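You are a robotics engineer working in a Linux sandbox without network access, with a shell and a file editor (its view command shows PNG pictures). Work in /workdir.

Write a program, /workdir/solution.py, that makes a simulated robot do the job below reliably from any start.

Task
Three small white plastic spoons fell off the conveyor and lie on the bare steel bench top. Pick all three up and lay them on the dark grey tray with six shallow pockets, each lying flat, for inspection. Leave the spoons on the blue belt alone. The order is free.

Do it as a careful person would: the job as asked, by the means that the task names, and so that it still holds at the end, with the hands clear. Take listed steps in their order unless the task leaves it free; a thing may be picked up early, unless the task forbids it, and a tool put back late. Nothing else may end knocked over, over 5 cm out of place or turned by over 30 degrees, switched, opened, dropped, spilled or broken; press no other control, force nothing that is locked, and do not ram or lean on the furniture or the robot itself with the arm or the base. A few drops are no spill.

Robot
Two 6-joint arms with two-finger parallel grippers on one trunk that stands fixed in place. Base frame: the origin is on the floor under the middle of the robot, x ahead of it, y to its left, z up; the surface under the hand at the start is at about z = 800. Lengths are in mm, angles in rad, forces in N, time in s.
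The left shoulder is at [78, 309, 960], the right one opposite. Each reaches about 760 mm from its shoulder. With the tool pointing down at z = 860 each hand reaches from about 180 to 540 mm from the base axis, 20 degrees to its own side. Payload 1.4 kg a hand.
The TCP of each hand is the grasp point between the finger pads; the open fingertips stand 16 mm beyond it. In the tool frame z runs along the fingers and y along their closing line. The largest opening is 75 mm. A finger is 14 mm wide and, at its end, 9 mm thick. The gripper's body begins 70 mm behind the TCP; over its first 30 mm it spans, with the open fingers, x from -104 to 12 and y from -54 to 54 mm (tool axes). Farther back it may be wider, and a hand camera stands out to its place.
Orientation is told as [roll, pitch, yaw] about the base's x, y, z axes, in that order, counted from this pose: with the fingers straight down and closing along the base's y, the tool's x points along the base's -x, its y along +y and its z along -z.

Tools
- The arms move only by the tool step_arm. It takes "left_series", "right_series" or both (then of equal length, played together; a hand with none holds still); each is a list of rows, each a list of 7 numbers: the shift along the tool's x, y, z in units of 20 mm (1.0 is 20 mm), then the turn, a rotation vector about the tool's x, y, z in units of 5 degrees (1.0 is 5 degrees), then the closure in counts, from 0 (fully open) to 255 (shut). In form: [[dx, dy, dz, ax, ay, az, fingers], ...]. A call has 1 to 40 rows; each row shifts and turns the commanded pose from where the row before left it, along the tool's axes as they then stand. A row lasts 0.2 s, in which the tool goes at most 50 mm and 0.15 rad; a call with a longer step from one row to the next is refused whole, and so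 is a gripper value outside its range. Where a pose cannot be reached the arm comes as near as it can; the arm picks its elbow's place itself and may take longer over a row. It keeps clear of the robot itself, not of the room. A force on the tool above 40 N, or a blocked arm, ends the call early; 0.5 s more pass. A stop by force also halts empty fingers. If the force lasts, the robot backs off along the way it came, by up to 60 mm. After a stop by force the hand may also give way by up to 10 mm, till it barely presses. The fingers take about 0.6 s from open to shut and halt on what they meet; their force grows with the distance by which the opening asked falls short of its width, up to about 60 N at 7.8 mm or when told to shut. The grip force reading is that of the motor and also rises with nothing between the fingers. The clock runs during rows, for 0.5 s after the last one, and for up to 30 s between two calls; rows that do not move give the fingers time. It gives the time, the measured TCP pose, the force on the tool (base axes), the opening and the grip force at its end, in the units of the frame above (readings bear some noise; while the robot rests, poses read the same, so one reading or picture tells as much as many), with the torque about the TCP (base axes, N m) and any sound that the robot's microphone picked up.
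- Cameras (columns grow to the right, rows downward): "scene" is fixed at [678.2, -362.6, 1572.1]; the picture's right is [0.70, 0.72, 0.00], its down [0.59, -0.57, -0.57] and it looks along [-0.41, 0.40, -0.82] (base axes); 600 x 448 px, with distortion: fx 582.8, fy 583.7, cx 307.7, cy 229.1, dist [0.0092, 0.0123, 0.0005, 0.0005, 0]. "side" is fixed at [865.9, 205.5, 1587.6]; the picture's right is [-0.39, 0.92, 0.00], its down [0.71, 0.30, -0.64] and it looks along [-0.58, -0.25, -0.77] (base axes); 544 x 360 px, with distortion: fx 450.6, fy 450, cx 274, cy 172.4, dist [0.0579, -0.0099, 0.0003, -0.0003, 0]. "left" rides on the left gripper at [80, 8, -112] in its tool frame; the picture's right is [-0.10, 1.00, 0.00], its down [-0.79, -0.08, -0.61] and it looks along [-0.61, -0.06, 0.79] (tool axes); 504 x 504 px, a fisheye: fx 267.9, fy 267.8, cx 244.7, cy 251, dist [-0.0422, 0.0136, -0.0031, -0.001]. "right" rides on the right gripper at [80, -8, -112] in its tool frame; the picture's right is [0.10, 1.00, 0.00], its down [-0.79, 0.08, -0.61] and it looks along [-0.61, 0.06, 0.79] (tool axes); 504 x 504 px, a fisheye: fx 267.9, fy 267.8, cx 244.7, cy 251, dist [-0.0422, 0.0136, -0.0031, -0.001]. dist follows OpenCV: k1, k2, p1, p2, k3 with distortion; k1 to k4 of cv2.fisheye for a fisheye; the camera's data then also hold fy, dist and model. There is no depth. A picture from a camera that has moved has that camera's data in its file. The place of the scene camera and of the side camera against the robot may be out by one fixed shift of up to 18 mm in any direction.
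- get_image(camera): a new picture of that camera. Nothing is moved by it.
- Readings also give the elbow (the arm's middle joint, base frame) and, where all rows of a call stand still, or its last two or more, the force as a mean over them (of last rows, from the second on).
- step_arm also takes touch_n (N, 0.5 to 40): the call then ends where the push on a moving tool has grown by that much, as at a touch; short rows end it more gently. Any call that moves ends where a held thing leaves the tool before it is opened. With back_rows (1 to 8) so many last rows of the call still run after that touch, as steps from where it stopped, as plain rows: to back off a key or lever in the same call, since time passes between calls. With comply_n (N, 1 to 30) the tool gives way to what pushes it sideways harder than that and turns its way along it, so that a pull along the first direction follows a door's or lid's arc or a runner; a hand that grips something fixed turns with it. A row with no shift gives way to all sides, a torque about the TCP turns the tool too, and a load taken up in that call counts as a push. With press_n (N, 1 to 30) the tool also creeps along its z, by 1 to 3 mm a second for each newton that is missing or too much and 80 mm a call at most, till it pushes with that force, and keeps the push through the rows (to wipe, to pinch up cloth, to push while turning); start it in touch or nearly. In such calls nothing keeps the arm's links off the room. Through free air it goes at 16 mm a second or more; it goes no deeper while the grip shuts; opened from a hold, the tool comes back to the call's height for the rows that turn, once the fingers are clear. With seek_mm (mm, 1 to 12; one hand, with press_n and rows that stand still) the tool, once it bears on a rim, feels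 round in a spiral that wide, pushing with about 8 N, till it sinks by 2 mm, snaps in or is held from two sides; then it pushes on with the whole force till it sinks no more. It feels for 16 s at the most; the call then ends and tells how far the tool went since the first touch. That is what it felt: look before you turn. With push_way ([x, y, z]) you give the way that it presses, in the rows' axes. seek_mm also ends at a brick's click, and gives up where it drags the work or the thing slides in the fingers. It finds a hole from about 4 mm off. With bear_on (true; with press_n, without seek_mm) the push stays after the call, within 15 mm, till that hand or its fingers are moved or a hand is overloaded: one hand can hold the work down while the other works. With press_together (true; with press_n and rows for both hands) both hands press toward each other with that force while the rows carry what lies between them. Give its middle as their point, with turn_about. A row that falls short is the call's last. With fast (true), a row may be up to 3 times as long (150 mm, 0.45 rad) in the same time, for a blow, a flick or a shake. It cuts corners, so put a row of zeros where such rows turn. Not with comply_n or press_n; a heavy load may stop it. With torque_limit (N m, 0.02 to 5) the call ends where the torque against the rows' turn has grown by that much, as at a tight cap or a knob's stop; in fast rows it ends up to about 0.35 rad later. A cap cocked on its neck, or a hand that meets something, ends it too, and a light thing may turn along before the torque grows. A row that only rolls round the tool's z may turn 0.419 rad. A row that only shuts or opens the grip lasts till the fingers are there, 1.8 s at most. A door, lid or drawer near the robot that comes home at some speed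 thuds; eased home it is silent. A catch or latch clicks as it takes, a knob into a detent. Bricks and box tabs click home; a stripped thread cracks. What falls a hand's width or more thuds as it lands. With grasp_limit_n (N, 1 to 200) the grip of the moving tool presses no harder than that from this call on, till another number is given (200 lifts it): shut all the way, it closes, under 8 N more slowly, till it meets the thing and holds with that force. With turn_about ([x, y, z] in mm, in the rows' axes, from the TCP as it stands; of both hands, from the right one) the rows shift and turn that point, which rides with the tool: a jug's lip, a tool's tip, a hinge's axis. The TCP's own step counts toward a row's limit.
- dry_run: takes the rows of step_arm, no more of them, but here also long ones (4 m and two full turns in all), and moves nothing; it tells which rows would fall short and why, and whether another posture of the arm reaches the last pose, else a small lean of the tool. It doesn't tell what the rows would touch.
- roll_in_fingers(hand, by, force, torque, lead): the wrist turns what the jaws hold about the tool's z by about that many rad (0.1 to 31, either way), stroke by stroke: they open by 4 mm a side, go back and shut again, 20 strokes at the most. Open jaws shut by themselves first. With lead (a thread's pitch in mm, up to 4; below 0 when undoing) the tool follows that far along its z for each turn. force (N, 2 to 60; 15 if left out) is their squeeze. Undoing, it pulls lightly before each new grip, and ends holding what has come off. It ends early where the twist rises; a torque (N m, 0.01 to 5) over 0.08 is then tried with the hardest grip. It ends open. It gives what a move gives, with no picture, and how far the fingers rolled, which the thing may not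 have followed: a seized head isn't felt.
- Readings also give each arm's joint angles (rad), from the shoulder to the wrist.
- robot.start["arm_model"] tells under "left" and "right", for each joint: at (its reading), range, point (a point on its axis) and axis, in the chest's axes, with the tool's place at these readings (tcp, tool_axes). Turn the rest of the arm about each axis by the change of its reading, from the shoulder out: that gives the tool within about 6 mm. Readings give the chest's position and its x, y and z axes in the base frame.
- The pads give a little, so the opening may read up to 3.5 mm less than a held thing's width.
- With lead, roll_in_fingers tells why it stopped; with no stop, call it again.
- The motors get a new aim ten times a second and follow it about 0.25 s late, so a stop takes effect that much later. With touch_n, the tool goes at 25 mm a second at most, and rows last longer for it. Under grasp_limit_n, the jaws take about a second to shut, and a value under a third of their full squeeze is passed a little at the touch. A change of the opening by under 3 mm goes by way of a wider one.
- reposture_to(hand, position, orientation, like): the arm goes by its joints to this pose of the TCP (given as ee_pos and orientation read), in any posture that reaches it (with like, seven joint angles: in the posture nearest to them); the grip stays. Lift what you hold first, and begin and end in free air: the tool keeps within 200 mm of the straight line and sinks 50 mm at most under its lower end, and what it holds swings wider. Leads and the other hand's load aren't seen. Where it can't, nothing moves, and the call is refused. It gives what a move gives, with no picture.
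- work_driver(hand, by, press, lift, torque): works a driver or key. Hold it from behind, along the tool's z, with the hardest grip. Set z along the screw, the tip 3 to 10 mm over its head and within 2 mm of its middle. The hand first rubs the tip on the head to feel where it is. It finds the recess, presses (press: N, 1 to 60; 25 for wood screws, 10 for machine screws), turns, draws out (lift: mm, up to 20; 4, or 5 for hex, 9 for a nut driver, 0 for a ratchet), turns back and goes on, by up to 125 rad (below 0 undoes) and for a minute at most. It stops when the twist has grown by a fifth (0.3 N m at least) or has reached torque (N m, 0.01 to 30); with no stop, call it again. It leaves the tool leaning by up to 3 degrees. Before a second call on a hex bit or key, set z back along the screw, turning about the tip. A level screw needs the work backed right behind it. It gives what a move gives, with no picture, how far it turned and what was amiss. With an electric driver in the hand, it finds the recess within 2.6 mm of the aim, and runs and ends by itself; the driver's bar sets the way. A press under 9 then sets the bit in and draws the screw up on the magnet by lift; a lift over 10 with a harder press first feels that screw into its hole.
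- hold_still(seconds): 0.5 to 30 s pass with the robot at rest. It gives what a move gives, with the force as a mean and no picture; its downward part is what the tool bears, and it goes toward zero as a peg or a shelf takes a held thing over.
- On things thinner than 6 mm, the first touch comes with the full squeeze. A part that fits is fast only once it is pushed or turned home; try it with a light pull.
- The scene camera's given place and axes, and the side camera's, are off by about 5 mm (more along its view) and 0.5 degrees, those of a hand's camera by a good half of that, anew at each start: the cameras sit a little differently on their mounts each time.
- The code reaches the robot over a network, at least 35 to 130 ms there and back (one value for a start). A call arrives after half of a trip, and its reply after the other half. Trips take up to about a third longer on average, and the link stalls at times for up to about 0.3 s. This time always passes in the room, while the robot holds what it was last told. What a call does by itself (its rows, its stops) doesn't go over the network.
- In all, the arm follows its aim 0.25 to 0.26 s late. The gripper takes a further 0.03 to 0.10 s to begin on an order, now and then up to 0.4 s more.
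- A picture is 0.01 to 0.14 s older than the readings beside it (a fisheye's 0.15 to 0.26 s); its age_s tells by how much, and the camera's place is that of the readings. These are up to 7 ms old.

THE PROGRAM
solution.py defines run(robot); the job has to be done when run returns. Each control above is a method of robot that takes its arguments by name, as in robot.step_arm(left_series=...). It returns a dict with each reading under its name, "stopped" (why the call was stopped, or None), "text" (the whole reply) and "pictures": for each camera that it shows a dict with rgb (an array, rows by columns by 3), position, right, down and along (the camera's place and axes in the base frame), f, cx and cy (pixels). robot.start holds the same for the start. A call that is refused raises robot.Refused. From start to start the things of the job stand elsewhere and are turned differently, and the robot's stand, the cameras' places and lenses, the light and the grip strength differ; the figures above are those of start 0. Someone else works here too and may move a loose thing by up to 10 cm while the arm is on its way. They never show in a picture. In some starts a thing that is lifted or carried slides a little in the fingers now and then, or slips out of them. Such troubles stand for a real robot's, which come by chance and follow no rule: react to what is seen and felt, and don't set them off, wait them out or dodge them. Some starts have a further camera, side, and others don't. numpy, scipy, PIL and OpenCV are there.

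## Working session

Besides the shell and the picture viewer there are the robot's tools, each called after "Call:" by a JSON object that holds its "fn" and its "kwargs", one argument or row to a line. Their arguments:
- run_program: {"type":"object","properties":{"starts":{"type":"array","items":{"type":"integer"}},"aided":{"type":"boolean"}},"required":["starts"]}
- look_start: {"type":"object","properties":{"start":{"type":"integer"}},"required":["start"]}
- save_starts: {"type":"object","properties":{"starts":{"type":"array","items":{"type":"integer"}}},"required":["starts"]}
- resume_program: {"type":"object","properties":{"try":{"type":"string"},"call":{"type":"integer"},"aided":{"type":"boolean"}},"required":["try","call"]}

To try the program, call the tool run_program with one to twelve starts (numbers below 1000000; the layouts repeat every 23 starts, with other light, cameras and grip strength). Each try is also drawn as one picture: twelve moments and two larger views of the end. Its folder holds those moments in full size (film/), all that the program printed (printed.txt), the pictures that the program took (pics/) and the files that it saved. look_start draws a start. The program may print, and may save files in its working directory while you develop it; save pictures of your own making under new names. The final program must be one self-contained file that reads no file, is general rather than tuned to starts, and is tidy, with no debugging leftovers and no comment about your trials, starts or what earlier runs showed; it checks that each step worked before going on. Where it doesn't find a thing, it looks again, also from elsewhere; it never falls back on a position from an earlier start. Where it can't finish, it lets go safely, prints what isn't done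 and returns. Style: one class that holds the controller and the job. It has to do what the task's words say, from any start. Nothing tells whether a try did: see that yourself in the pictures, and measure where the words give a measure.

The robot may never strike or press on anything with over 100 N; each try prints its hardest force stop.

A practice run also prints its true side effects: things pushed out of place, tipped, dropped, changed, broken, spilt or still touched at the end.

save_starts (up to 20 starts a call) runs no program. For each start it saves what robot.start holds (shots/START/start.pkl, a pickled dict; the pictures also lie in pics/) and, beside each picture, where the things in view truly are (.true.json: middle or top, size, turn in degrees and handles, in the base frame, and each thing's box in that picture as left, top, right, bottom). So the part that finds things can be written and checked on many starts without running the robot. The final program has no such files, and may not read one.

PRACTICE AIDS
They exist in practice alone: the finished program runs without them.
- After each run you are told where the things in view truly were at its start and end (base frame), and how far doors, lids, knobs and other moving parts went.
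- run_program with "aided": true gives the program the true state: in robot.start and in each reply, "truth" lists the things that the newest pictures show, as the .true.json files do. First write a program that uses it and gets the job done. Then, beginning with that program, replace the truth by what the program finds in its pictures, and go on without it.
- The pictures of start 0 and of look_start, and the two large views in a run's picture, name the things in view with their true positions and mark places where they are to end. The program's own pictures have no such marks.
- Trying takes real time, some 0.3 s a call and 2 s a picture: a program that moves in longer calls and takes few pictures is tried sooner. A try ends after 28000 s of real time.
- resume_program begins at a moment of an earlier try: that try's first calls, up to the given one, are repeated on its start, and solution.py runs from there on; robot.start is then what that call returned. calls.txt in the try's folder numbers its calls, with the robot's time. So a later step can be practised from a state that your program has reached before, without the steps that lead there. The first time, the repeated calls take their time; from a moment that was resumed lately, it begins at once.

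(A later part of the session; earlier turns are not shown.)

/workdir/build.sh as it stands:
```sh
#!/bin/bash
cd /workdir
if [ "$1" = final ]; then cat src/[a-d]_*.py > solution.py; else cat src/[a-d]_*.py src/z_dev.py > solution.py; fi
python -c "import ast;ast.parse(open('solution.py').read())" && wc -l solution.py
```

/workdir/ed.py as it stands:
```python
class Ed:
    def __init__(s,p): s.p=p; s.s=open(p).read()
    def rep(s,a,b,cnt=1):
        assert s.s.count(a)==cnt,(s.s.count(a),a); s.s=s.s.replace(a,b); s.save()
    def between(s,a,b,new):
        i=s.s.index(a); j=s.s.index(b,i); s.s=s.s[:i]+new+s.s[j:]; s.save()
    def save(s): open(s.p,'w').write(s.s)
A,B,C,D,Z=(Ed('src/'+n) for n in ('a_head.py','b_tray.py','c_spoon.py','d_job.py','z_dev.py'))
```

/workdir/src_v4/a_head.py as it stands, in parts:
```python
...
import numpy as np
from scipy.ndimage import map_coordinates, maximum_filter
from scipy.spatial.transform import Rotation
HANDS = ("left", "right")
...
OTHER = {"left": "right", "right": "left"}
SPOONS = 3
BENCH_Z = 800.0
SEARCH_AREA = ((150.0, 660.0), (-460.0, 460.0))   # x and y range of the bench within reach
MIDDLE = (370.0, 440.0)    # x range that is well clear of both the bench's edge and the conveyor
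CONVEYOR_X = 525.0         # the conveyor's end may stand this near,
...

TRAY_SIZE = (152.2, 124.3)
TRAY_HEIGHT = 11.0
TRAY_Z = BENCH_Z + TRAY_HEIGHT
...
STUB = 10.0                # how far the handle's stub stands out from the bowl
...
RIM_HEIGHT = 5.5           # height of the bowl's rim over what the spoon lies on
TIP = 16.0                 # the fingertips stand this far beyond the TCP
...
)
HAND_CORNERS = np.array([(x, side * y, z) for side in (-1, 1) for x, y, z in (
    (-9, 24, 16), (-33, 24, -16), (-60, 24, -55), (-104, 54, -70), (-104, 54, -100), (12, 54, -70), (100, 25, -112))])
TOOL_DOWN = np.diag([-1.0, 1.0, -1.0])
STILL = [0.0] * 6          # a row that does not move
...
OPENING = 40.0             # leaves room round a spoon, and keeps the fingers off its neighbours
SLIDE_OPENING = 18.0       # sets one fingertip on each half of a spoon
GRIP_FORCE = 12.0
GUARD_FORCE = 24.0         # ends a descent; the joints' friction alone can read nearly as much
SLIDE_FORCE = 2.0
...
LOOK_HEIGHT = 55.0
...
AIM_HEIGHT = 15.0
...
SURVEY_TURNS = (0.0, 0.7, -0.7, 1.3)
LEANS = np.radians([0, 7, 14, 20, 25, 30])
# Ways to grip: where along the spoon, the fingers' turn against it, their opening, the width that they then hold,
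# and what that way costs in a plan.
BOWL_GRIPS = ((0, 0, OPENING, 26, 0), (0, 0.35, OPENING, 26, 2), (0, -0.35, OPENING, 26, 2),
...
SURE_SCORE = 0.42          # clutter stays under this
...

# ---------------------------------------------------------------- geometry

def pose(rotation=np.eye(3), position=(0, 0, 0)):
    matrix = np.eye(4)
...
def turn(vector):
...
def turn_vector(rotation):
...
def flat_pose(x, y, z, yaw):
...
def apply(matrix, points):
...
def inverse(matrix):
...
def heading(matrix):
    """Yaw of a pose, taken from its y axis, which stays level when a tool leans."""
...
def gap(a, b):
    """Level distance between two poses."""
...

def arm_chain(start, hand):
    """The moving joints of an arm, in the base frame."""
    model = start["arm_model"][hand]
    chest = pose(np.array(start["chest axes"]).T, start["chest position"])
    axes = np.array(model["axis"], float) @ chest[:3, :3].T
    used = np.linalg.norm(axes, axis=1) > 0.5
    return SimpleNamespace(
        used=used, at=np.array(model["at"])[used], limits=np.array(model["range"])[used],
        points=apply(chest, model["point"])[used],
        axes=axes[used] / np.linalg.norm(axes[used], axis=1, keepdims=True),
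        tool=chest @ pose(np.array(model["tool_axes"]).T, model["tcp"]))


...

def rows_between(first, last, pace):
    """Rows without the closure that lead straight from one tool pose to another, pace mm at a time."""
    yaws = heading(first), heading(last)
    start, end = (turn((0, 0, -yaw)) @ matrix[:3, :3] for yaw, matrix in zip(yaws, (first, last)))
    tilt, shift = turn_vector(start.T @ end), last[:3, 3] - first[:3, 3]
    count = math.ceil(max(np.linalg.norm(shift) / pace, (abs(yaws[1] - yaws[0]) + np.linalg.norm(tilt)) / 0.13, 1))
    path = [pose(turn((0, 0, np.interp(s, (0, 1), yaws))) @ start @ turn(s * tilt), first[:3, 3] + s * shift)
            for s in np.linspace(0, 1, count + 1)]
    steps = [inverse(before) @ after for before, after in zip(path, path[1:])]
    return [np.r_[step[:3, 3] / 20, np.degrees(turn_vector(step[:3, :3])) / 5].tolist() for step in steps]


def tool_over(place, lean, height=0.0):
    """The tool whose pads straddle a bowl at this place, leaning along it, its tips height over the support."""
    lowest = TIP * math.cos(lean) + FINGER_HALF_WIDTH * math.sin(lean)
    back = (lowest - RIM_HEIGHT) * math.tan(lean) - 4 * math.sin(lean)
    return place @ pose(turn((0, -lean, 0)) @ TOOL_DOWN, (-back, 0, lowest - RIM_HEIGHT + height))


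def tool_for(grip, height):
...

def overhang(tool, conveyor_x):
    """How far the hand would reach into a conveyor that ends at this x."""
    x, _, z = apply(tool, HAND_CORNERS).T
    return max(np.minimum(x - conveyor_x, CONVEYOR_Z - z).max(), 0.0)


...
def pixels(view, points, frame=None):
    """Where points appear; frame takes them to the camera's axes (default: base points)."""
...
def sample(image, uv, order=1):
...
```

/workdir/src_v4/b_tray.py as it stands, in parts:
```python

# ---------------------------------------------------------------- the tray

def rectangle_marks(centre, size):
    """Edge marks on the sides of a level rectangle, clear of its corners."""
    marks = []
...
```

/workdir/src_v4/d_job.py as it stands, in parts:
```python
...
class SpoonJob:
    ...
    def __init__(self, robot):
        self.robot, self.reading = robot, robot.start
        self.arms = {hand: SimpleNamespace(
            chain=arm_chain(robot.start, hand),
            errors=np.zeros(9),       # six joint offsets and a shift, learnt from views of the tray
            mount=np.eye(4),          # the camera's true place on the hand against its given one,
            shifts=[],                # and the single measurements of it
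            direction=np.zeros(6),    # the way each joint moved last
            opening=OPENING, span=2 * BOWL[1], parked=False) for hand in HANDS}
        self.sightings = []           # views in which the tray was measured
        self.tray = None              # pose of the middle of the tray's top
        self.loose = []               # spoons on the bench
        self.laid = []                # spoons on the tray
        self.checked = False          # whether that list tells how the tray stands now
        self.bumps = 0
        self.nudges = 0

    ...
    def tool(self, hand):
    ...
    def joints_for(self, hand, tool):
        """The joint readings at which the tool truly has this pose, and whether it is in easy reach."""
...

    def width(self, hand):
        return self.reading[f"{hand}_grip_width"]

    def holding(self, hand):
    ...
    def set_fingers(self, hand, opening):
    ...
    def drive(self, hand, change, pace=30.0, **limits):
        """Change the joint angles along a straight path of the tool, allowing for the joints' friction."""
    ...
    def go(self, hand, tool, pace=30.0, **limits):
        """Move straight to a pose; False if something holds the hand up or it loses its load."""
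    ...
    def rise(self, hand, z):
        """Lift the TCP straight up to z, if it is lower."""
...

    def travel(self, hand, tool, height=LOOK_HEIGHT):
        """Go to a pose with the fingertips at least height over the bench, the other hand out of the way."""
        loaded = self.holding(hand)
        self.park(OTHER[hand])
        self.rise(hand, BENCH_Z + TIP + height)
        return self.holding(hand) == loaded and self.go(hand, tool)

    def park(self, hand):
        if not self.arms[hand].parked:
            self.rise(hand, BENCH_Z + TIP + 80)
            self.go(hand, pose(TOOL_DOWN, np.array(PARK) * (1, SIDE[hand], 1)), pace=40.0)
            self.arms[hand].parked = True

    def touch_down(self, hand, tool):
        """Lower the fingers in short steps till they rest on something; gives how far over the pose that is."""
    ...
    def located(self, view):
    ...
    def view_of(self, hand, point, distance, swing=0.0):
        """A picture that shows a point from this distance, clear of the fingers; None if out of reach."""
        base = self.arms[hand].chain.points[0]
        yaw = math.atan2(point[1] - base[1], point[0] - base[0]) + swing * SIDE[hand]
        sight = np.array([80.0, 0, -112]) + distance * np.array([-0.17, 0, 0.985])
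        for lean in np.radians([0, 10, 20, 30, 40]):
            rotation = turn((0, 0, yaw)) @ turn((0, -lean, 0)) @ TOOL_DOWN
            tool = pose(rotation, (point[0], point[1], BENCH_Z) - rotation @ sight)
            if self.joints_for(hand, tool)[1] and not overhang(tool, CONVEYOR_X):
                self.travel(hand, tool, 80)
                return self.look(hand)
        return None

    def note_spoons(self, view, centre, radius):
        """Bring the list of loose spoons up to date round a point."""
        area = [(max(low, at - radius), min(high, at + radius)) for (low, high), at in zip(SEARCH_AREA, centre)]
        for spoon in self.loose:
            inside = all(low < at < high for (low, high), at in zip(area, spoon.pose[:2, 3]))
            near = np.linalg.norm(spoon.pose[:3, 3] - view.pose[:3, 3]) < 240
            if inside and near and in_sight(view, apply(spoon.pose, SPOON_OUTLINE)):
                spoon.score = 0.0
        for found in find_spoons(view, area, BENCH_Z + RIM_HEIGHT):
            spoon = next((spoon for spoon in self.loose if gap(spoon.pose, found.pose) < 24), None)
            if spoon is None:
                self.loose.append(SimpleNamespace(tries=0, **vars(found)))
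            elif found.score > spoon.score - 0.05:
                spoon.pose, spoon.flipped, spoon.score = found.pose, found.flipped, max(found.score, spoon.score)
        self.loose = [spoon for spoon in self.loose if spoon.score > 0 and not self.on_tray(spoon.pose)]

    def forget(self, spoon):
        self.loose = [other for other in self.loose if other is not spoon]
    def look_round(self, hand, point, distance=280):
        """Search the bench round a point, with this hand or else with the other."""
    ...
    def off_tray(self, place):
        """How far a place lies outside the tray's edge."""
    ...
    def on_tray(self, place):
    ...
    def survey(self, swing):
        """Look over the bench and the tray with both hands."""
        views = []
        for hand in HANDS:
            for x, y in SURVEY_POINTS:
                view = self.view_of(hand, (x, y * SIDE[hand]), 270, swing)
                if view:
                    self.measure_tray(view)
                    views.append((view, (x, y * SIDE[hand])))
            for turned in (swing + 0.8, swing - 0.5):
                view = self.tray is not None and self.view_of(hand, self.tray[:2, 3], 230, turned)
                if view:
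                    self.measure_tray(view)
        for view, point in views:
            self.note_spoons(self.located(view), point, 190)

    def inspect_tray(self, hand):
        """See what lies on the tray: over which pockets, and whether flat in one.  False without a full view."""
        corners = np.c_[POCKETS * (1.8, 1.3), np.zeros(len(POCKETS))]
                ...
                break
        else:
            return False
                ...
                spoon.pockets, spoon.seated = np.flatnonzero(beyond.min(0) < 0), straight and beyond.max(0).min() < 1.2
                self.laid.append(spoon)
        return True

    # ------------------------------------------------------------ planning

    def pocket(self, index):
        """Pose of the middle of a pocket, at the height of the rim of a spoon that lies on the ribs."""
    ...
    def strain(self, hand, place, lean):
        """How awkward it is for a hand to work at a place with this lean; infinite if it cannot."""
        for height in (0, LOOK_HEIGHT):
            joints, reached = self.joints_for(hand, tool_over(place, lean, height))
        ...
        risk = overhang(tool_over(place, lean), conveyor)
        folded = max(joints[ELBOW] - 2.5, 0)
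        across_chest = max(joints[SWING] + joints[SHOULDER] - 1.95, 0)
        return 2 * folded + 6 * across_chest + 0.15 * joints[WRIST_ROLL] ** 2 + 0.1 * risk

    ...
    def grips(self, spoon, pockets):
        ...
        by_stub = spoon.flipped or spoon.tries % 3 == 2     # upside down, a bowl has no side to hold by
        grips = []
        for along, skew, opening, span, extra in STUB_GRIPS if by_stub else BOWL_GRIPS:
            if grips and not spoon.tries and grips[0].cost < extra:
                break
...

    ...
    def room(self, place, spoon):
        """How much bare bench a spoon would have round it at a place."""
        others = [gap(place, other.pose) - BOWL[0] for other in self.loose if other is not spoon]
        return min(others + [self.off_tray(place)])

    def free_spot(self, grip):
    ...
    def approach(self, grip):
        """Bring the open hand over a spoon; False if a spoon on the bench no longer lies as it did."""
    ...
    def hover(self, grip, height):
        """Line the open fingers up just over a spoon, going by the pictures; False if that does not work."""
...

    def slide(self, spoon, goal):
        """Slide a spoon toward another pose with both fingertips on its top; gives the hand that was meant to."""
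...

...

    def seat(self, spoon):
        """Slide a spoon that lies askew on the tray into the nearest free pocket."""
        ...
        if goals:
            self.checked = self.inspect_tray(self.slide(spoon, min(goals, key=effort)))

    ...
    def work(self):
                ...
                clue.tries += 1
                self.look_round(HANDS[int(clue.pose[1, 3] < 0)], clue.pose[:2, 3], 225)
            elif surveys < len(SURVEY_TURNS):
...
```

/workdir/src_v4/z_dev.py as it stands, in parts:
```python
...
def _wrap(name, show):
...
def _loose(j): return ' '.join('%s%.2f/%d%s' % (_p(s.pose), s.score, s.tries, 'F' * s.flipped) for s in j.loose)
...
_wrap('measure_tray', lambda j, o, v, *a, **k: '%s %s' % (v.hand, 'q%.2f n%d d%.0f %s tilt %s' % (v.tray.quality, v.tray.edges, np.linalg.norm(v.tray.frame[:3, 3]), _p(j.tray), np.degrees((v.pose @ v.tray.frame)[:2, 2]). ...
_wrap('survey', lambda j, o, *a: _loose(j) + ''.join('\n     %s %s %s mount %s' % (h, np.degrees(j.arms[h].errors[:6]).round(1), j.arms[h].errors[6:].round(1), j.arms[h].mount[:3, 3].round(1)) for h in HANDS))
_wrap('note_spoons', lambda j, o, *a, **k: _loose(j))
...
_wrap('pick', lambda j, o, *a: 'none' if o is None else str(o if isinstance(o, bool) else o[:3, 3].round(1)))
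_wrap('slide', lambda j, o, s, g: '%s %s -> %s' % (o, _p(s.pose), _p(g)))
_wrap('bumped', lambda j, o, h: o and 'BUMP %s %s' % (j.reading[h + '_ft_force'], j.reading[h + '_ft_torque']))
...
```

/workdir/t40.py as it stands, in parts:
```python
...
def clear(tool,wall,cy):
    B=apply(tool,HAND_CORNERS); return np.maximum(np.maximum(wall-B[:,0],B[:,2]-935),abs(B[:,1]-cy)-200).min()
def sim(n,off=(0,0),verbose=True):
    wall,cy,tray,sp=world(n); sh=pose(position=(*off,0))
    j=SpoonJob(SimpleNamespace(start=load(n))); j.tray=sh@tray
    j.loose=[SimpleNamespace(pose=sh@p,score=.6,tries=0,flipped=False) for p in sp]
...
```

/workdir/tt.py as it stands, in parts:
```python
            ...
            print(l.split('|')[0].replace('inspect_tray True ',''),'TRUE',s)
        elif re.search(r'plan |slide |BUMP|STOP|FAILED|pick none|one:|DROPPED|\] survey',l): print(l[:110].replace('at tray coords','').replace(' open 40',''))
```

```bash
cd /workdir && cat > e5.py <<'E'
from ed import *
A.rep("from scipy.ndimage import map_coordinates, maximum_filter","from scipy.ndimage import map_coordinates, maximum_filter, uniform_filter1d")
A.between("SEARCH_AREA = (","\nTRAY_SIZE =",'''SEARCH_AREA = ((150.0, 720.0), (-460.0, 460.0))   # x and y range of the bench within reach
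MIDDLE = (370.0, 440.0)    # x range that is well clear of both the bench's edge and the conveyor

PLATE_EDGES = (860.0, 927.0)     # heights of the plate across the conveyor's end
PLATE_SLOT = 370.0               # width of the dark slot under it
# Blocks that go back from a front: its x, the y of its middle, half its width and its top.
CONVEYOR_BLOCKS = np.array([(0, 0, 200, 927), (-42, 0, 75, 845)], float)     # the plate, and the handle before it
UNSEEN_CONVEYOR = np.array([(550, 0, 1000, 930)], float)                     # all the room that it could take up
CLEARANCE = 20.0           # kept from the conveyor wherever there is a choice
''')
A.between("HAND_CORNERS = ","TOOL_DOWN =",'''HAND_POINTS = np.array([(x, share * y, z) for share in (-1, -0.5, 0, 0.5, 1) for x, y, z in (
    (-9, 24, 16), (-33, 24, -16), (-60, 24, -55), (-104, 54, -70), (-104, 54, -100), (-75, 54, -70), (-46, 54, -70),
    (-17, 54, -70), (12, 54, -70), (56, 25, -112), (100, 25, -112))])
''')
A.rep("LEANS = np.radians([0, 7, 14, 20, 25, 30])\n","LEANS = np.radians([0, 7, 14, 20, 25, 30])\nSLIDE_LEANS = np.radians([0, 14, 25, 33, 40, 45])\n")
A.rep("SLIDE_OPENING = 18.0       # sets one fingertip on each half of a spoon\n","STEER_OPENING = 18.0       # sets one fingertip on each half of a spoon\nSLIDE_OPENING = 2.0        # sets both on the middle of its bowl\n")
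A.between("def rows_between(","def tool_over(",'''def path_between(first, last, pace):
    """Tool poses, at most pace mm apart, on the straight way from one to another."""
    yaws = heading(first), heading(last)
    start, end = (turn((0, 0, -yaw)) @ matrix[:3, :3] for yaw, matrix in zip(yaws, (first, last)))
    tilt, shift = turn_vector(start.T @ end), last[:3, 3] - first[:3, 3]
    count = math.ceil(max(np.linalg.norm(shift) / pace, (abs(yaws[1] - yaws[0]) + np.linalg.norm(tilt)) / 0.13, 1))
    return [pose(turn((0, 0, np.interp(s, (0, 1), yaws))) @ start @ turn(s * tilt), first[:3, 3] + s * shift)
            for s in np.linspace(0, 1, count + 1)]


def rows_along(path):
    """The rows, without the closure, that follow a path."""
    steps = [inverse(before) @ after for before, after in zip(path, path[1:])]
    return [np.r_[step[:3, 3] / 20, np.degrees(turn_vector(step[:3, :3])) / 5].tolist() for step in steps]


''')
A.between("def overhang(","\n\n# ------",'''def clearance(blocks, points):
    """How far the nearest of some points lies outside the blocks; below zero if inside."""
    x, y, z = np.reshape(points, (-1, 3, 1)).transpose(1, 0, 2)
    front, middle, half_width, top = blocks.T
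    return np.max([front - x, abs(y - middle) - half_width, z - top], axis=0).min()
''')
B.rep('''

# ---------------------------------------------------------------- the tray
''','''

# ---------------------------------------------------------------- the conveyor

def find_conveyor(views):
    """The conveyor's blocks, from its pale end plate with the belt above and the slot below; None if unclear."""
    step, total, count = 4.0, 0.0, 1
    xs, ys = np.arange(460, 760, step), np.arange(-520, 520, step)
    for view in views:
        red = np.log(view.rgb[..., 0] + 15.0)
        for z, inward in zip(PLATE_EDGES, (5, -5)):
            uv = pixels(view, np.stack(np.meshgrid(xs, ys, (z + inward, z - inward)), -1))
            seen = sample(view.clear, uv, 0).all(-1)
            total, count = total + seen * np.clip(sample(red, uv) @ (1, -1), -0.3, 0.3), count + seen
    scores = uniform_filter1d(total / count, round(PLATE_SLOT / step), axis=0)
    i, j = np.unravel_index(scores.argmax(), scores.shape)
    return CONVEYOR_BLOCKS + (xs[j], ys[i], 0, 0) if scores[i, j] > 0.16 else None


# ---------------------------------------------------------------- the tray
''')
D.rep("        self.tray = None   ","        self.conveyor = UNSEEN_CONVEYOR\n        self.tray = None   ")
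D.rep('''    def width(self, hand):''','''    def hand_clearance(self, tool):
        return clearance(self.conveyor, apply(tool, HAND_POINTS))

    def width(self, hand):''')
D.rep("rows_between(first, last, pace)","rows_along(path_between(first, last, pace))")
D.between("    def travel(","    def park(",'''    def route(self, first, last):
        """The stops on a way between two poses, drawn back as far as it takes to get round the conveyor."""
        least = min(CLEARANCE, self.hand_clearance(first), self.hand_clearance(last)) - 3
        for limit in np.arange(max(first[0, 3], last[0, 3]), MIDDLE[1] - 30, -30):
            stops = [pose(position=(min(limit - end[0, 3], 0), 0, 0)) @ end for end in (first, last)]
            if min(map(self.hand_clearance, path_between(*stops, 15))) > least:
                return [stop for stop, end in zip(stops, (first, last)) if gap(stop, end) > 1] + [last]
        return [last]

    def travel(self, hand, tool, height=LOOK_HEIGHT):
        """Go to a pose with the fingertips at least height over the bench, the other hand out of the way."""
        loaded = self.holding(hand)
        self.park(OTHER[hand])
        self.rise(hand, BENCH_Z + TIP + height)
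        return all(self.holding(hand) == loaded and self.go(hand, stop) for stop in self.route(self.tool(hand), tool))

''')
D.rep("and not overhang(tool, CONVEYOR_X):","and self.hand_clearance(tool) > CLEARANCE + 5:")
D.rep('''        self.loose = [spoon for spoon in self.loose if spoon.score > 0 and not self.on_tray(spoon.pose)]
''','''        self.loose = [spoon for spoon in self.loose if spoon.score > 0 and not self.on_tray(spoon.pose)
                      and clearance(self.conveyor[:1], spoon.pose[:3, 3]) > 0]
''')
D.rep('''        for view, point in views:
            self.note_spoons(self.located(view), point, 190)
''','''        conveyor = find_conveyor([self.located(view) for view, _ in views]) if views else None
        if conveyor is not None:
            self.conveyor = conveyor
        for view, point in views:
            self.note_spoons(view, point, 190)
''')
D.rep("Look over the bench and the tray with both hands.","Look over the bench, the tray and the conveyor's end with both hands.")
D.rep('''                self.laid.append(spoon)
        return True
''','''                self.laid.append(spoon)
        sure = [spoon for spoon in self.laid if spoon.seated or spoon.score > SURE_SCORE]
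        if len(sure) + sum(spoon.score > SURE_SCORE for spoon in self.loose) >= SPOONS:
            self.laid = sure     # a faint find counts only while a spoon is missing
        return True
''')
D.between("        for height in (0, LOOK_HEIGHT):","        folded = ",'''        clear = self.hand_clearance(tool_over(place, lean))
        if clear < 2:
            return math.inf
        for height in (0, LOOK_HEIGHT):
            joints, reached = self.joints_for(hand, tool_over(place, lean, height))
            if not reached:
                return math.inf
        risk = max(CLEARANCE + 8 * min(self.bumps, 4) - clear, 0)
''')
D.rep('''        grips = []
        for along''','''        if spoon.flipped and spoon.tries < 2 and off_middle(spoon.pose) > 25:
            return []      # a pinched stub may shoot away, so that is done where there is room all round
        grips = []
        for along''')
A.rep('''def arm_chain(''','''def off_middle(place):
    return max(MIDDLE[0] - place[0, 3], place[0, 3] - MIDDLE[1], 0)


def arm_chain(''')
D.rep('''        return min(others + [self.off_tray(place)])
''','''        return min(others + [self.off_tray(place), clearance(self.conveyor, place[:3, 3])])
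''')
D.between("    def slide(self","    def seat(",'''    def slide_grip(self, spoon, goal, steer):
        """The easiest way to set the fingertips on a spoon and slide it to a goal; None if there is none."""
        turns, leans = ((-math.pi / 2, math.pi / 2), LEANS[:3]) if steer else (np.arange(12) * math.pi / 6, SLIDE_LEANS)
        way, grips = path_between(spoon.pose, goal, 50), []
        for hand, lean, turned in itertools.product(HANDS, leans, turns):
            offset = flat_pose(-STUB / 2 * steer, 0, 0, turned)
            if self.strain(hand, spoon.pose @ offset, lean) < math.inf:
                cost = 6 * lean + max(self.strain(hand, place @ offset, lean) for place in way)
                grips.append(SimpleNamespace(
                    cost=cost, spoon=spoon, hand=hand, lean=lean, opening=OPENING, offset=offset))
        return min((grip for grip in grips if grip.cost < math.inf), key=lambda grip: grip.cost, default=None)

    def slide(self, spoon, goal, steer=False):
        """Slide a spoon toward a goal under the fingertips; set apart to steer, they also turn it."""
        grip, step = self.slide_grip(spoon, goal, steer), inverse(spoon.pose) @ goal
        if grip and self.approach(grip) and self.hover(grip, AIM_HEIGHT + RIM_HEIGHT):
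            hand = grip.hand
            self.set_fingers(hand, STEER_OPENING if steer else SLIDE_OPENING)
            self.touch_down(hand, tool_for(grip, RIM_HEIGHT))
            target = spoon.pose @ step @ inverse(spoon.pose) @ self.tool(hand)
            for _ in range(3):
                target[2, 3] = self.tool(hand)[2, 3]
                change = self.joints_for(hand, target)[0] - self.joints(hand)
                if not self.drive(hand, change, pace=4.0, press_n=SLIDE_FORCE) or gap(target, self.tool(hand)) < 2:
                    break
            self.rise(hand, BENCH_Z + TIP + LOOK_HEIGHT)
            self.set_fingers(hand, OPENING)
        return grip.hand if grip else nearer_hand(spoon.pose)

    def slide_clear(self, spoon):
        """Slide a spoon that cannot be taken where it lies to an open place toward the middle of the bench."""
        def merit(goal):
            way = [self.room(place, spoon) for place in path_between(spoon.pose, goal, 10)]
            safe = off_middle(goal) < off_middle(spoon.pose) + 5 and min(way) > min(way[0] - 2, 35)
            return safe, min(way[-1], 40) - 0.1 * gap(goal, spoon.pose) - 0.3 * off_middle(goal)

        spoon.tries += 1
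        goal = max((pose(position=(far * math.cos(angle), far * math.sin(angle), 0)) @ spoon.pose
                    for far in (20, 35, 50, 75, 100, 130) for angle in np.arange(24) * math.pi / 12), key=merit)
        hand = self.slide(spoon, goal)
        self.look_round(hand, goal[:2, 3], 240)
        self.checked = self.inspect_tray(hand)

''')
A.rep('''def arm_chain(''','''def nearer_hand(place):
    return "left" if place[1, 3] > 0 else "right"


def arm_chain(''')
D.rep("self.slide(spoon, min(goals, key=effort))","self.slide(spoon, min(goals, key=effort), steer=True)")
D.rep("HANDS[int(clue.pose[1, 3] < 0)]","nearer_hand(clue.pose)")
Z.rep("_wrap('slide', lambda j, o, s, g:","_wrap('slide_grip', lambda j, o, *a: o and '%s turned %.0f lean %.0f cost %.2f' % (o.hand, math.degrees(heading(o.offset)), math.degrees(o.lean), o.cost) or 'none')\n_wrap('route', lambda j, o, *a: len(o) > 1 and 'ROUTE ' + ' '.join(map(_p, (a[0], *o))))\n_wrap('slide', lambda j, o, s, g, **k:")
Z.rep("_wrap('survey', lambda j, o, *a: _loose(j)","_wrap('survey', lambda j, o, *a: '%s ' % j.conveyor[0, :2] + _loose(j)")
E
python e5.py && ./build.sh && sed -i 's/apply(tool,HAND_CORNERS)/apply(tool,HAND_POINTS)/; s/j.tray=sh@tray/j.tray=sh@tray; j.conveyor=CONVEYOR_BLOCKS+(wall+off[0]-2,cy+off[1],0,0)/' t40.py && time python t40.py
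```

```text
1331 solution.py
0 | l(543,150) L14 T-0 c0.8 cl49 >3 cl192 | r(377,-264) L0 T180 c0.1 cl157 >0 cl204 | r(397,-157) L0 T-0 c0.3 cl138 >4 cl159
1 | r(398,-184) L14 T180 c1.1 cl103 >5 cl95 | r(289,-182) L20 T180 c1.4 cl226 >4 cl102 | l(304,37) L0 T-0 c0.2 cl217 >3 cl73
2 | r(467,-162) L0 T180 c0.9 cl26 >5 cl76 | r(345,-210) L7 T-0 c0.8 cl100 >4 cl79 | l(431,173) L0 T0 c0.2 cl33 >3 cl67
3 | r(332,-270) L0 T180 c0.2 cl137 >2 cl68 | l(274,56) L0 T0 c0.1 cl185 >0 cl77 | r(267,-317) L0 T-0 c0.0 cl177 >1 cl72
4 | l(239,74) L0 T180 c0.2 cl202 >0 cl132 | r(387,-174) L0 T180 c0.1 cl57 >2 cl134 | r(348,-317) L0 T180 c0.1 cl92 >1 cl133
5 | r(432,-94) L0 T-0 c0.2 cl53 >5 cl100 | l(465,235) L0 T180 c0.2 cl49 >3 cl95 | l(297,9) L0 T180 c0.2 cl190 >4 cl97
6 | r(493,-82) L7 T180 c0.6 cl47 >5 cl277 | r(417,-157) L0 T180 c0.2 cl67 >4 cl238 | l(377,164) L0 T180 c0.1 cl114 >2 cl279
7 | l(388,197) L7 T0 c0.6 cl122 >2 cl106 | r(281,-76) L0 T180 c0.2 cl253 >3 cl43 | r(479,-241) L0 T180 c0.2 cl35 >4 cl34
8 | r(470,-62) L0 T-0 c1.2 cl25 >2 cl250 | l(411,86) L0 T180 c0.4 cl52 >1 cl233 | r(339,-263) L0 T180 c0.4 cl125 >0 cl174
9 | r(457,-261) L0 T0 c0.2 cl95 >5 cl252 | l(395,233) L0 T180 c0.2 cl158 >4 cl216 | r(393,-319) L0 T-0 c0.2 cl158 >3 cl174
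10 | r(343,-233) L0 T0 c0.3 cl196 >2 cl95 | r(358,-73) L0 T-0 c0.4 cl187 >5 cl167 | l(424,241) L0 T0 c0.3 cl131 >0 cl84
11 | r(323,-262) L0 T0 c0.4 cl193 >5 cl185 | r(326,-153) L0 T-0 c0.2 cl157 >4 cl151 | l(415,225) L0 T0 c0.2 cl93 >3 cl88
12 | l(505,177) L0 T0 c0.2 cl40 >5 cl83 | r(324,-101) L0 T0 c0.1 cl172 >3 cl85 | r(373,-225) L0 T180 c0.2 cl110 >0 cl158
13 | l(316,286) L0 T180 c0.3 cl222 >0 cl92 | r(343,-205) L0 T-0 c0.2 cl157 >2 cl122 | r(282,-124) L0 T180 c0.2 cl208 >1 cl107
14 | r(527,-97) L20 T-0 c1.6 cl60 >3 cl170 | l(338,206) L0 T180 c0.3 cl202 >2 cl161 | r(392,-235) L0 T0 c0.2 cl144 >4 cl121
15 | r(465,-194) L0 T-0 c0.6 cl19 >2 cl132 | r(332,-206) L0 T180 c0.3 cl150 >1 cl105 | l(337,111) L0 T-0 c0.2 cl145 >3 cl128
16 | l(532,225) L25 T-0 c1.6 cl139 >2 cl120 | r(335,-133) L0 T180 c0.4 cl203 >0 cl69 | r(429,-293) L0 T180 c0.3 cl128 >1 cl73
17 | r(270,-301) L0 T180 c0.2 cl212 >5 cl171 | l(348,140) L0 T180 c0.1 cl114 >2 cl219 | r(286,-177) L0 T180 c0.1 cl195 >4 cl133
18 | r(502,-139) L25 T0 c1.7 cl20 >3 cl114 | l(401,225) L0 T180 c0.2 cl160 >5 cl58 | r(358,-241) L0 T180 c0.2 cl149 >4 cl65
19 | r(408,-48) L0 T0 c0.4 cl133 >0 cl125 | r(345,-242) L7 T180 c0.7 cl153 >1 cl130 | l(425,179) L0 T-0 c0.2 cl114 >5 cl44
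20 | l(568,137) L20 T180 c1.2 cl43 >0 cl104 | r(491,-191) L20 T-0 c1.2 cl23 >2 cl106 | r(360,-281) L0 T180 c0.3 cl122 >5 cl145
21 | r(492,-250) L14 T-0 c0.9 cl21 >0 cl232 | l(359,168) L0 T180 c0.5 cl172 >1 cl195 | r(386,-270) L0 T-0 c0.1 cl98 >2 cl153
22 | l(461,127) L0 T180 c1.0 cl11 >0 cl87 | r(321,-257) L0 T180 c0.3 cl112 >5 cl213 | r(394,-226) L0 T180 c0.3 cl38 >4 cl189
real	2m50.045s
user	2m48.016s
sys	0m0.230s
```

```bash
cd /workdir && python - <<'E'
from ed import *
A.rep("CLEARANCE = 20.0 ","CLEARANCE = 25.0 ")
D.rep("self.hand_clearance(tool) > CLEARANCE + 5:","self.hand_clearance(tool) > CLEARANCE:")
D.rep("+ 0.1 * risk","+ 0.15 * risk")
E
./build.sh; cat harness_slide.py; echo ------; cat harness_flip3.py; cat tr2.sh
```

```text
1331 solution.py


# ======== practice harness: slide spoons with the shut fingertips
def _true_spoons(j):
    out = {}
    for cam in ('scene', 'left', 'right'):
        for x in j.robot.get_image(camera=cam).get('truth', []):
            if x['name'] == 'plastic spoon' and x['centre'][2] < 830 and x['centre'][0] < 610: out[tuple(x['centre'])] = (x['centre'], x['yaw'], x['tilt'])
    return list(out.values())
def _work(j):
    j.survey(0.0); j.checked = j.inspect_tray('right')
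    spoon = min((s for s in j.loose if s.score > 0.55), key=lambda s: math.dist(s.pose[:2, 3], (330, -220)))
    hand = 'right'
    for k, (lean, press, dx, dy, dyaw) in enumerate(((0, 3, 0, -30, 0), (0, 1.5, 30, 0, 0), (0, 3, 0, 30, 0.5), (0, 0, -30, 0, -0.5), (0.44, 3, 0, -30, 0), (0.44, 3, 30, 0, 0), (0.44, 3, -30, 0, 0.5), (0.44, 0, 0, 30, 0))):
        off = min((flat_pose(0, 0, 0, t) for t in (0, math.pi)), key=lambda o: j.strain(hand, spoon.pose @ o, lean))
        aim = lambda h: tool_over(spoon.pose @ off, lean, h)
        j.set_fingers(hand, OPENING)
        j.travel(hand, aim(LOOK_HEIGHT)); j.note_spoons(j.look(hand), spoon.pose[:2, 3], 50)
        spoon = min(j.loose, key=lambda s: gap(s.pose, spoon.pose))
        j.settle(hand, aim(AIM_HEIGHT + 5), 1.5); j.find_again(hand, spoon, 9)
        near = lambda: min(_true_spoons(j), key=lambda x: math.dist(x[0][:2], spoon.pose[:2, 3]))
        a = near()
        j.set_fingers(hand, 0)
        h = j.touch_down(hand, aim(RIM_HEIGHT))
        t0 = j.tool(hand)
        goal = pose(turn((0, 0, dyaw)) @ t0[:3, :3], t0[:3, 3] + (dx, dy, -3 * (press == 0)))
        kw = dict(press_n=press) if press else {}
        j.drive(hand, j.joints_for(hand, goal)[0] - j.joints(hand), pace=4.0, **kw)
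        t1 = j.tool(hand); F = j.reading[hand + '_ft_force']
        j.rise(hand, 880); j.set_fingers(hand, OPENING)
        spoon.pose = pose(position=(dx, dy, 0)) @ spoon.pose @ flat_pose(0, 0, 0, dyaw)
        b = near()
        print('SLIDE', (lean, press, dx, dy, dyaw), 'touch %.1f' % h, 'tool moved', (t1 - t0)[:3, 3].round(1), 'F', F, 'spoon moved', np.subtract(b[0], a[0]), 'yaw', b[1] - a[1], 'tilt', b[2])
SpoonJob.work = _work
SpoonJob.holding = lambda j, h: False
------


# ======== practice harness: turn the spoons over first, then do the job
_rng = np.random.default_rng(2)
_work0 = SpoonJob.work
def _work(j):
    j.survey(0.0); j.checked = j.inspect_tray('right')
    for k in range(9):
        up = [s for s in j.loose if not s.flipped and s.score > SURE_SCORE]
        if not up: break
        spoon = up[0]
        opts = [(j.strain(h, spoon.pose @ flat_pose(0, 0, 0, t), l) + 6 * l, h, t, l) for h in HANDS for t in (0, math.pi) for l in (-0.5, -0.3, 0, 0.25, 0.5) if l >= 0 or spoon.pose[0, 3] < 440]
        _, hand, turned, lean = min(opts)
        spots = [flat_pose(x, y * SIDE[hand], 805.5, 0.3 * SIDE[hand]) for x in (400, 370) for y in range(120, 400, 30)]
        at = max(spots, key=lambda p: min(j.room(p, spoon), 100) - 0.02 * abs(p[1, 3]))
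        grip = SimpleNamespace(spoon=spoon, hand=hand, lean=lean, opening=OPENING, offset=flat_pose(0, 0, 0, turned))
        if j.approach(grip) and j.straddle(grip):
            j.set_fingers(hand, 0); j.forget(spoon)
            j.travel(hand, tool_over(at, 0.3, 50), 35)
            j.go(hand, tool_over(at, 1.15, _rng.uniform(48, 60)))
            j.set_fingers(hand, OPENING)
            j.go(hand, tool_over(at, 0.3, 90))
        else:
            at = spoon.pose; spoon.score -= 0.1
        j.look_round(hand, at[:2, 3] + (20, 0))
        print('DROPPED lean', lean, _loose(j))
    _work0(j)
SpoonJob.work = _work
#!/bin/bash
# trace of one run between two call numbers
sed -E 's/ cpu[0-9.]+//; s/ 805.5//g; s/; the commanded pose.*//' runs/$1/trace.txt | awk -v a=$2 -v b=$3 '{ if (match($0,/^\[[0-9]+-[0-9]+/)) { split(substr($0,2,RLENGTH-1),p,"-"); cur=p[2]+0 } if (cur>=a && cur<=b) print }' | grep -v ${X:-note_spoons} | cut -c1-${W:-150}
```

Call:
{"fn": "run_program", "kwargs": {
  "starts": [66,108,114],
  "aided": true
}}

```text
start 66: the program ran to its end; ended at 299 s after 233 calls; force stops 0; side effects: none; picture: runs/025_start66/film.png
truly, at the start (base frame, mm): plastic spoon middle [573.0, 139.0, 803.0], turned -156.0 degrees; sample tray middle [386.0, 27.0, 805.0], turned 179.0 degrees; plastic spoon middle [486.0, -189.0, 803.0], turned -20.0 degrees; plastic spoon middle [364.0, -284.0, 803.0], turned 148.0 degrees; tare key middle [562.0, 439.0, 836.0], slid to -0.0 (shut 0.0, open 2.0); sample cup middle [575.0, 332.0, 828.0], turned -90.0 degrees; bench scale middle [630.0, 482.0, 821.0], turned -90.0 degrees; catch tray middle [654.0, -171.0, 825.0], turned -90.0 degrees; batch card middle [580.0, 657.0, 801.0], turned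 -86.0 degrees; scrap cup middle [575.0, -485.0, 828.0], turned -90.0 degrees
truly, at the end (base frame, mm): plastic spoon middle [422.0, 65.0, 808.0], turned 179.0 degrees; sample tray middle [386.0, 27.0, 805.0], turned 179.0 degrees; plastic spoon middle [423.0, -11.0, 808.0], turned 0.0 degrees; plastic spoon middle [423.0, 27.0, 808.0], turned 178.0 degrees; tare key middle [562.0, 439.0, 836.0], slid to -0.0 (shut 0.0, open 2.0); sample cup middle [575.0, 332.0, 828.0], turned -90.0 degrees; scrap cup middle [575.0, -485.0, 828.0], turned -90.0 degrees; start button middle [572.0, -605.0, 874.0], slid to -0.0 (shut 0.0, open 4.0); bench scale middle [630.0, 482.0, 821.0], turned -90.0 degrees
truly, parts that move: tare key slides from 0 (shut) to 2 (open) mm: -0 at the start, -0 to -0 on the way, -0 at the end; start button slides from 0 (shut) to 4 (open) mm: -0 at the start, -0 to -0 on the way, -0 at the end; encoder arm turns from 0 (shut) to 100 (open) degrees: -0 at the start, -0 to -0 on the way, -0 at the end; measuring wheel turns from 0 (shut) to 360 (open) degrees: -0 at the start, -0 to -0 on the way, -0 at the end; speed dial turns from 0 (shut) to 120 (open) degrees: 0 at the start, 0 to 0 on the way, 0 at the end; stop button slides from 0 (shut) to 4 (open) mm: -0 at the start, -0 to -0 on the way, -0 at the end
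Done: all three spoons lie flat in pockets of the tray.

start 108: the program ran to its end; ended at 337 s after 231 calls; force stops 0; side effects: none; picture: runs/025_start108/film.png
truly, at the start (base frame, mm): plastic spoon middle [527.0, 224.0, 803.0], turned 16.0 degrees; sample tray middle [503.0, -108.0, 805.0], turned 6.0 degrees; plastic spoon middle [431.0, -288.0, 803.0], turned -114.0 degrees; plastic spoon middle [338.0, -137.0, 803.0], turned 134.0 degrees; tare key middle [587.0, 407.0, 836.0], slid to -0.0 (shut 0.0, open 2.0); sample cup middle [600.0, 300.0, 828.0], turned -90.0 degrees; bench scale middle [655.0, 450.0, 821.0], turned -90.0 degrees; batch card middle [605.0, 625.0, 801.0], turned -86.0 degrees; scrap cup middle [625.0, -485.0, 828.0], turned -90.0 degrees
truly, at the end (base frame, mm): plastic spoon middle [466.0, -73.0, 808.0], turned 4.0 degrees; sample tray middle [503.0, -108.0, 805.0], turned 6.0 degrees; plastic spoon middle [467.0, -111.0, 808.0], turned 5.0 degrees; plastic spoon middle [472.0, -151.0, 808.0], turned -174.0 degrees; tare key middle [587.0, 407.0, 836.0], slid to -0.0 (shut 0.0, open 2.0); sample cup middle [600.0, 300.0, 828.0], turned -90.0 degrees; scrap cup middle [625.0, -485.0, 828.0], turned -90.0 degrees
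truly, parts that move: tare key slides from 0 (shut) to 2 (open) mm: -0 at the start, -0 to -0 on the way, -0 at the end; encoder arm turns from 0 (shut) to 100 (open) degrees: -0 at the start, -0 to -0 on the way, -0 at the end; measuring wheel turns from 0 (shut) to 360 (open) degrees: -0 at the start, -0 to -0 on the way, -0 at the end; start button slides from 0 (shut) to 4 (open) mm: -0 at the start, -0 to -0 on the way, -0 at the end; speed dial turns from 0 (shut) to 120 (open) degrees: 0 at the start, 0 to 0 on the way, 0 at the end; stop button slides from 0 (shut) to 4 (open) mm: -0 at the start, -0 to -0 on the way, -0 at the end
Done: all three spoons lie flat in pockets of the tray.

start 114: the program ran to its end; ended at 319 s after 203 calls; force stops 0; side effects: none; picture: runs/025_start114/film.png
truly, at the start (base frame, mm): plastic spoon middle [466.0, 128.0, 803.0], turned -168.0 degrees; sample tray middle [295.0, 11.0, 805.0], turned 141.0 degrees; plastic spoon middle [399.0, -224.0, 803.0], turned -157.0 degrees; plastic spoon middle [325.0, -260.0, 803.0], turned 146.0 degrees; tare key middle [452.0, 457.0, 836.0], slid to -0.0 (shut 0.0, open 2.0); sample cup middle [465.0, 350.0, 828.0], turned -90.0 degrees; bench scale middle [520.0, 500.0, 821.0], turned -90.0 degrees; scrap cup middle [525.0, -435.0, 828.0], turned -90.0 degrees; tub lid middle [590.0, 355.0, 856.0], turned -90.0 degrees; batch tub middle [590.0, 355.0, 829.0], turned -90.0 degrees; batch card middle [470.0, 675.0, 801.0], turned -86.0 degrees; catch tray middle [604.0, -121.0, 825.0], turned -90.0 degrees; start button middle [522.0, -555.0, 874.0], slid to -0.0 (shut 0.0, open 4.0); scorched spoon middle [614.0, -456.0, 807.0], turned 86.0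 degrees; inspection dish middle [645.0, -425.0, 808.0], turned -90.0 degrees; pre-inked stamp middle [580.0, 700.0, 838.0], turned -90.0 degrees
truly, at the end (base frame, mm): plastic spoon middle [348.0, 17.0, 808.0], turned 141.0 degrees; sample tray middle [295.0, 11.0, 805.0], turned 141.0 degrees; plastic spoon middle [241.0, 4.0, 808.0], turned -32.0 degrees; plastic spoon middle [300.0, -43.0, 808.0], turned 141.0 degrees; sample cup middle [465.0, 350.0, 828.0], turned -90.0 degrees; tare key middle [452.0, 457.0, 836.0], slid to -0.0 (shut 0.0, open 2.0); scrap cup middle [525.0, -435.0, 828.0], turned -90.0 degrees; bench scale middle [520.0, 500.0, 821.0], turned -90.0 degrees; tub lid middle [590.0, 355.0, 856.0], turned -90.0 degrees; start button middle [522.0, -555.0, 874.0], slid to -0.0 (shut 0.0, open 4.0); batch tub middle [590.0, 355.0, 829.0], turned -90.0 degrees; stop button middle [522.0, -625.0, 874.0], slid to -0.0 (shut 0.0, open 4.0); speed dial middle [595.0, -555.0, 883.0], turned to 0.0 degrees (shut 0.0, open 120.0); scorched spoon middle [614.0, -456.0, 807.0], turned 86.0 degrees; inspection dish middle [645.0, -425.0, 808.0], turned -90.0 degrees; batch card middle [470.0, 675.0, 801.0], turned -86.0 degrees
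truly, parts that move: tare key slides from 0 (shut) to 2 (open) mm: -0 at the start, -0 to -0 on the way, -0 at the end; start button slides from 0 (shut) to 4 (open) mm: -0 at the start, -0 to -0 on the way, -0 at the end; stop button slides from 0 (shut) to 4 (open) mm: -0 at the start, -0 to -0 on the way, -0 at the end; speed dial turns from 0 (shut) to 120 (open) degrees: 0 at the start, 0 to 0 on the way, 0 at the end; encoder arm turns from 0 (shut) to 100 (open) degrees: -0 at the start, -0 to -0 on the way, -0 at the end; measuring wheel turns from 0 (shut) to 360 (open) degrees: -0 at the start, -0 to -0 on the way, -0 at the end
Done: all three spoons lie flat in pockets of the tray.
```

```bash
cd /workdir && sed -i 's/plan |slide |/plan |slide |slide_grip|ROUTE|/' tt.py && python tt.py '025_*'
```

```text
== runs/025_start108
[0-42 t56] survey [ 640. -168.] (528 224 17)0.63/0 (333 -135 135)0.74/0 (427 -293 -113)0.70/0 (177 -3 124)0.31
[42-45 t89] laid   TRUE 
[45-45 t89] plan left (528 224 17) turned -0 lean 30 cost 1.85
[79-83 t140] laid [3]  TRUE 
[83-83 t140] plan right (333 -135 135) turned 180 lean 0 cost 0.40
[122-126 t195] laid [5] [3]  TRUE 
[126-126 t195] plan right (427 -293 -113) turned 180 lean 0 cost 0.32
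   STOP 148 stopped in row 6 (right hand): the held thing left the tool
[147-148 t224] go FAILED right (460 -111 851 6) [ 18 101   1. ] [  0   0 -34.7] deg
[156-159 t238] laid [5] [3]  TRUE 
[159-159 t238] plan right (447 -222 120) turned 180 lean 0 cost 0.39
   STOP 181 stopped in row 4 (right hand): the held thing left the tool
[180-181 t268] go FAILED right (461 -111 850 6) [11 88 -3.5] [-0  1.  55.6] deg
[190-193 t284] laid [5] [3]  TRUE 
[193-193 t284] plan right (436 -228 100) turned 0 lean 0 cost 0.45
[226-230 t332] laid [5] [4] [3]  TRUE 
Done: all three spoons lie flat in pockets of the tray.
== runs/025_start114
[0-41 t53] survey [ 540. -128.] (402 386 161)0.30/0 (452 130 -167)0.80/0 (530 408 149)0.32/0 (520 -141 -90)0.3
[41-44 t86] laid   TRUE 
[44-44 t86] plan left (452 130 -167) turned 180 lean 0 cost 0.42
[44-52 t103] pick none
[56-56 t108] plan right (308 -257 147) turned 180 lean 0 cost 0.32
   STOP 78 stopped in row 11 (right hand): the held thing left the tool
[77-78 t144] go FAILED right (234 6 851 141) [-48 169  -2.9] [  0  -0 114. ] deg
[86-89 t158] laid   TRUE  (-39 -118 803 y53 t0)
[89-89 t158] plan right (384 -225 -157) turned 180 lean 0 cost 0.28
[121-126 t208] laid [5]  TRUE  (-39 -118 803 y53 t0)
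[126-126 t208] plan right (326 -228 -144) turned 180 lean 0 cost 0.29
[155-160 t253] laid [2] [5]  TRUE  (-39 -118 803 y53 t0)
[160-160 t253] plan left (450 131 -167) turned 180 lean 0 cost 0.36
[160-164 t265] pick none
[169-169 t272] plan left (382 79 -166) turned 180 lean 0 cost 0.09
[198-202 t314] laid [0] [5] [2]  TRUE 
Done: all three spoons lie flat in pockets of the tray.
== runs/025_start66
[0-43 t51] survey [ 588. -172.] (566 126 -157)0.61/0 (459 -28 -93)0.32/0F (463 60 88)0.31/0F (340 -288 146)0.6
[43-47 t84] laid   TRUE 
[47-47 t84] plan left (566 126 -157) turned 180 lean 25 cost 1.42
[95-100 t145] laid [5]  TRUE 
[100-100 t145] plan right (474 -199 -22) turned 0 lean 20 cost 1.17
[133-137 t192] laid [3] [5]  TRUE 
[137-137 t192] plan right (340 -288 146) turned 180 lean 0 cost 0.11
[228-232 t293] laid [4] [3] [5]  TRUE 
Done: all three spoons lie flat in pockets of the tray.
```

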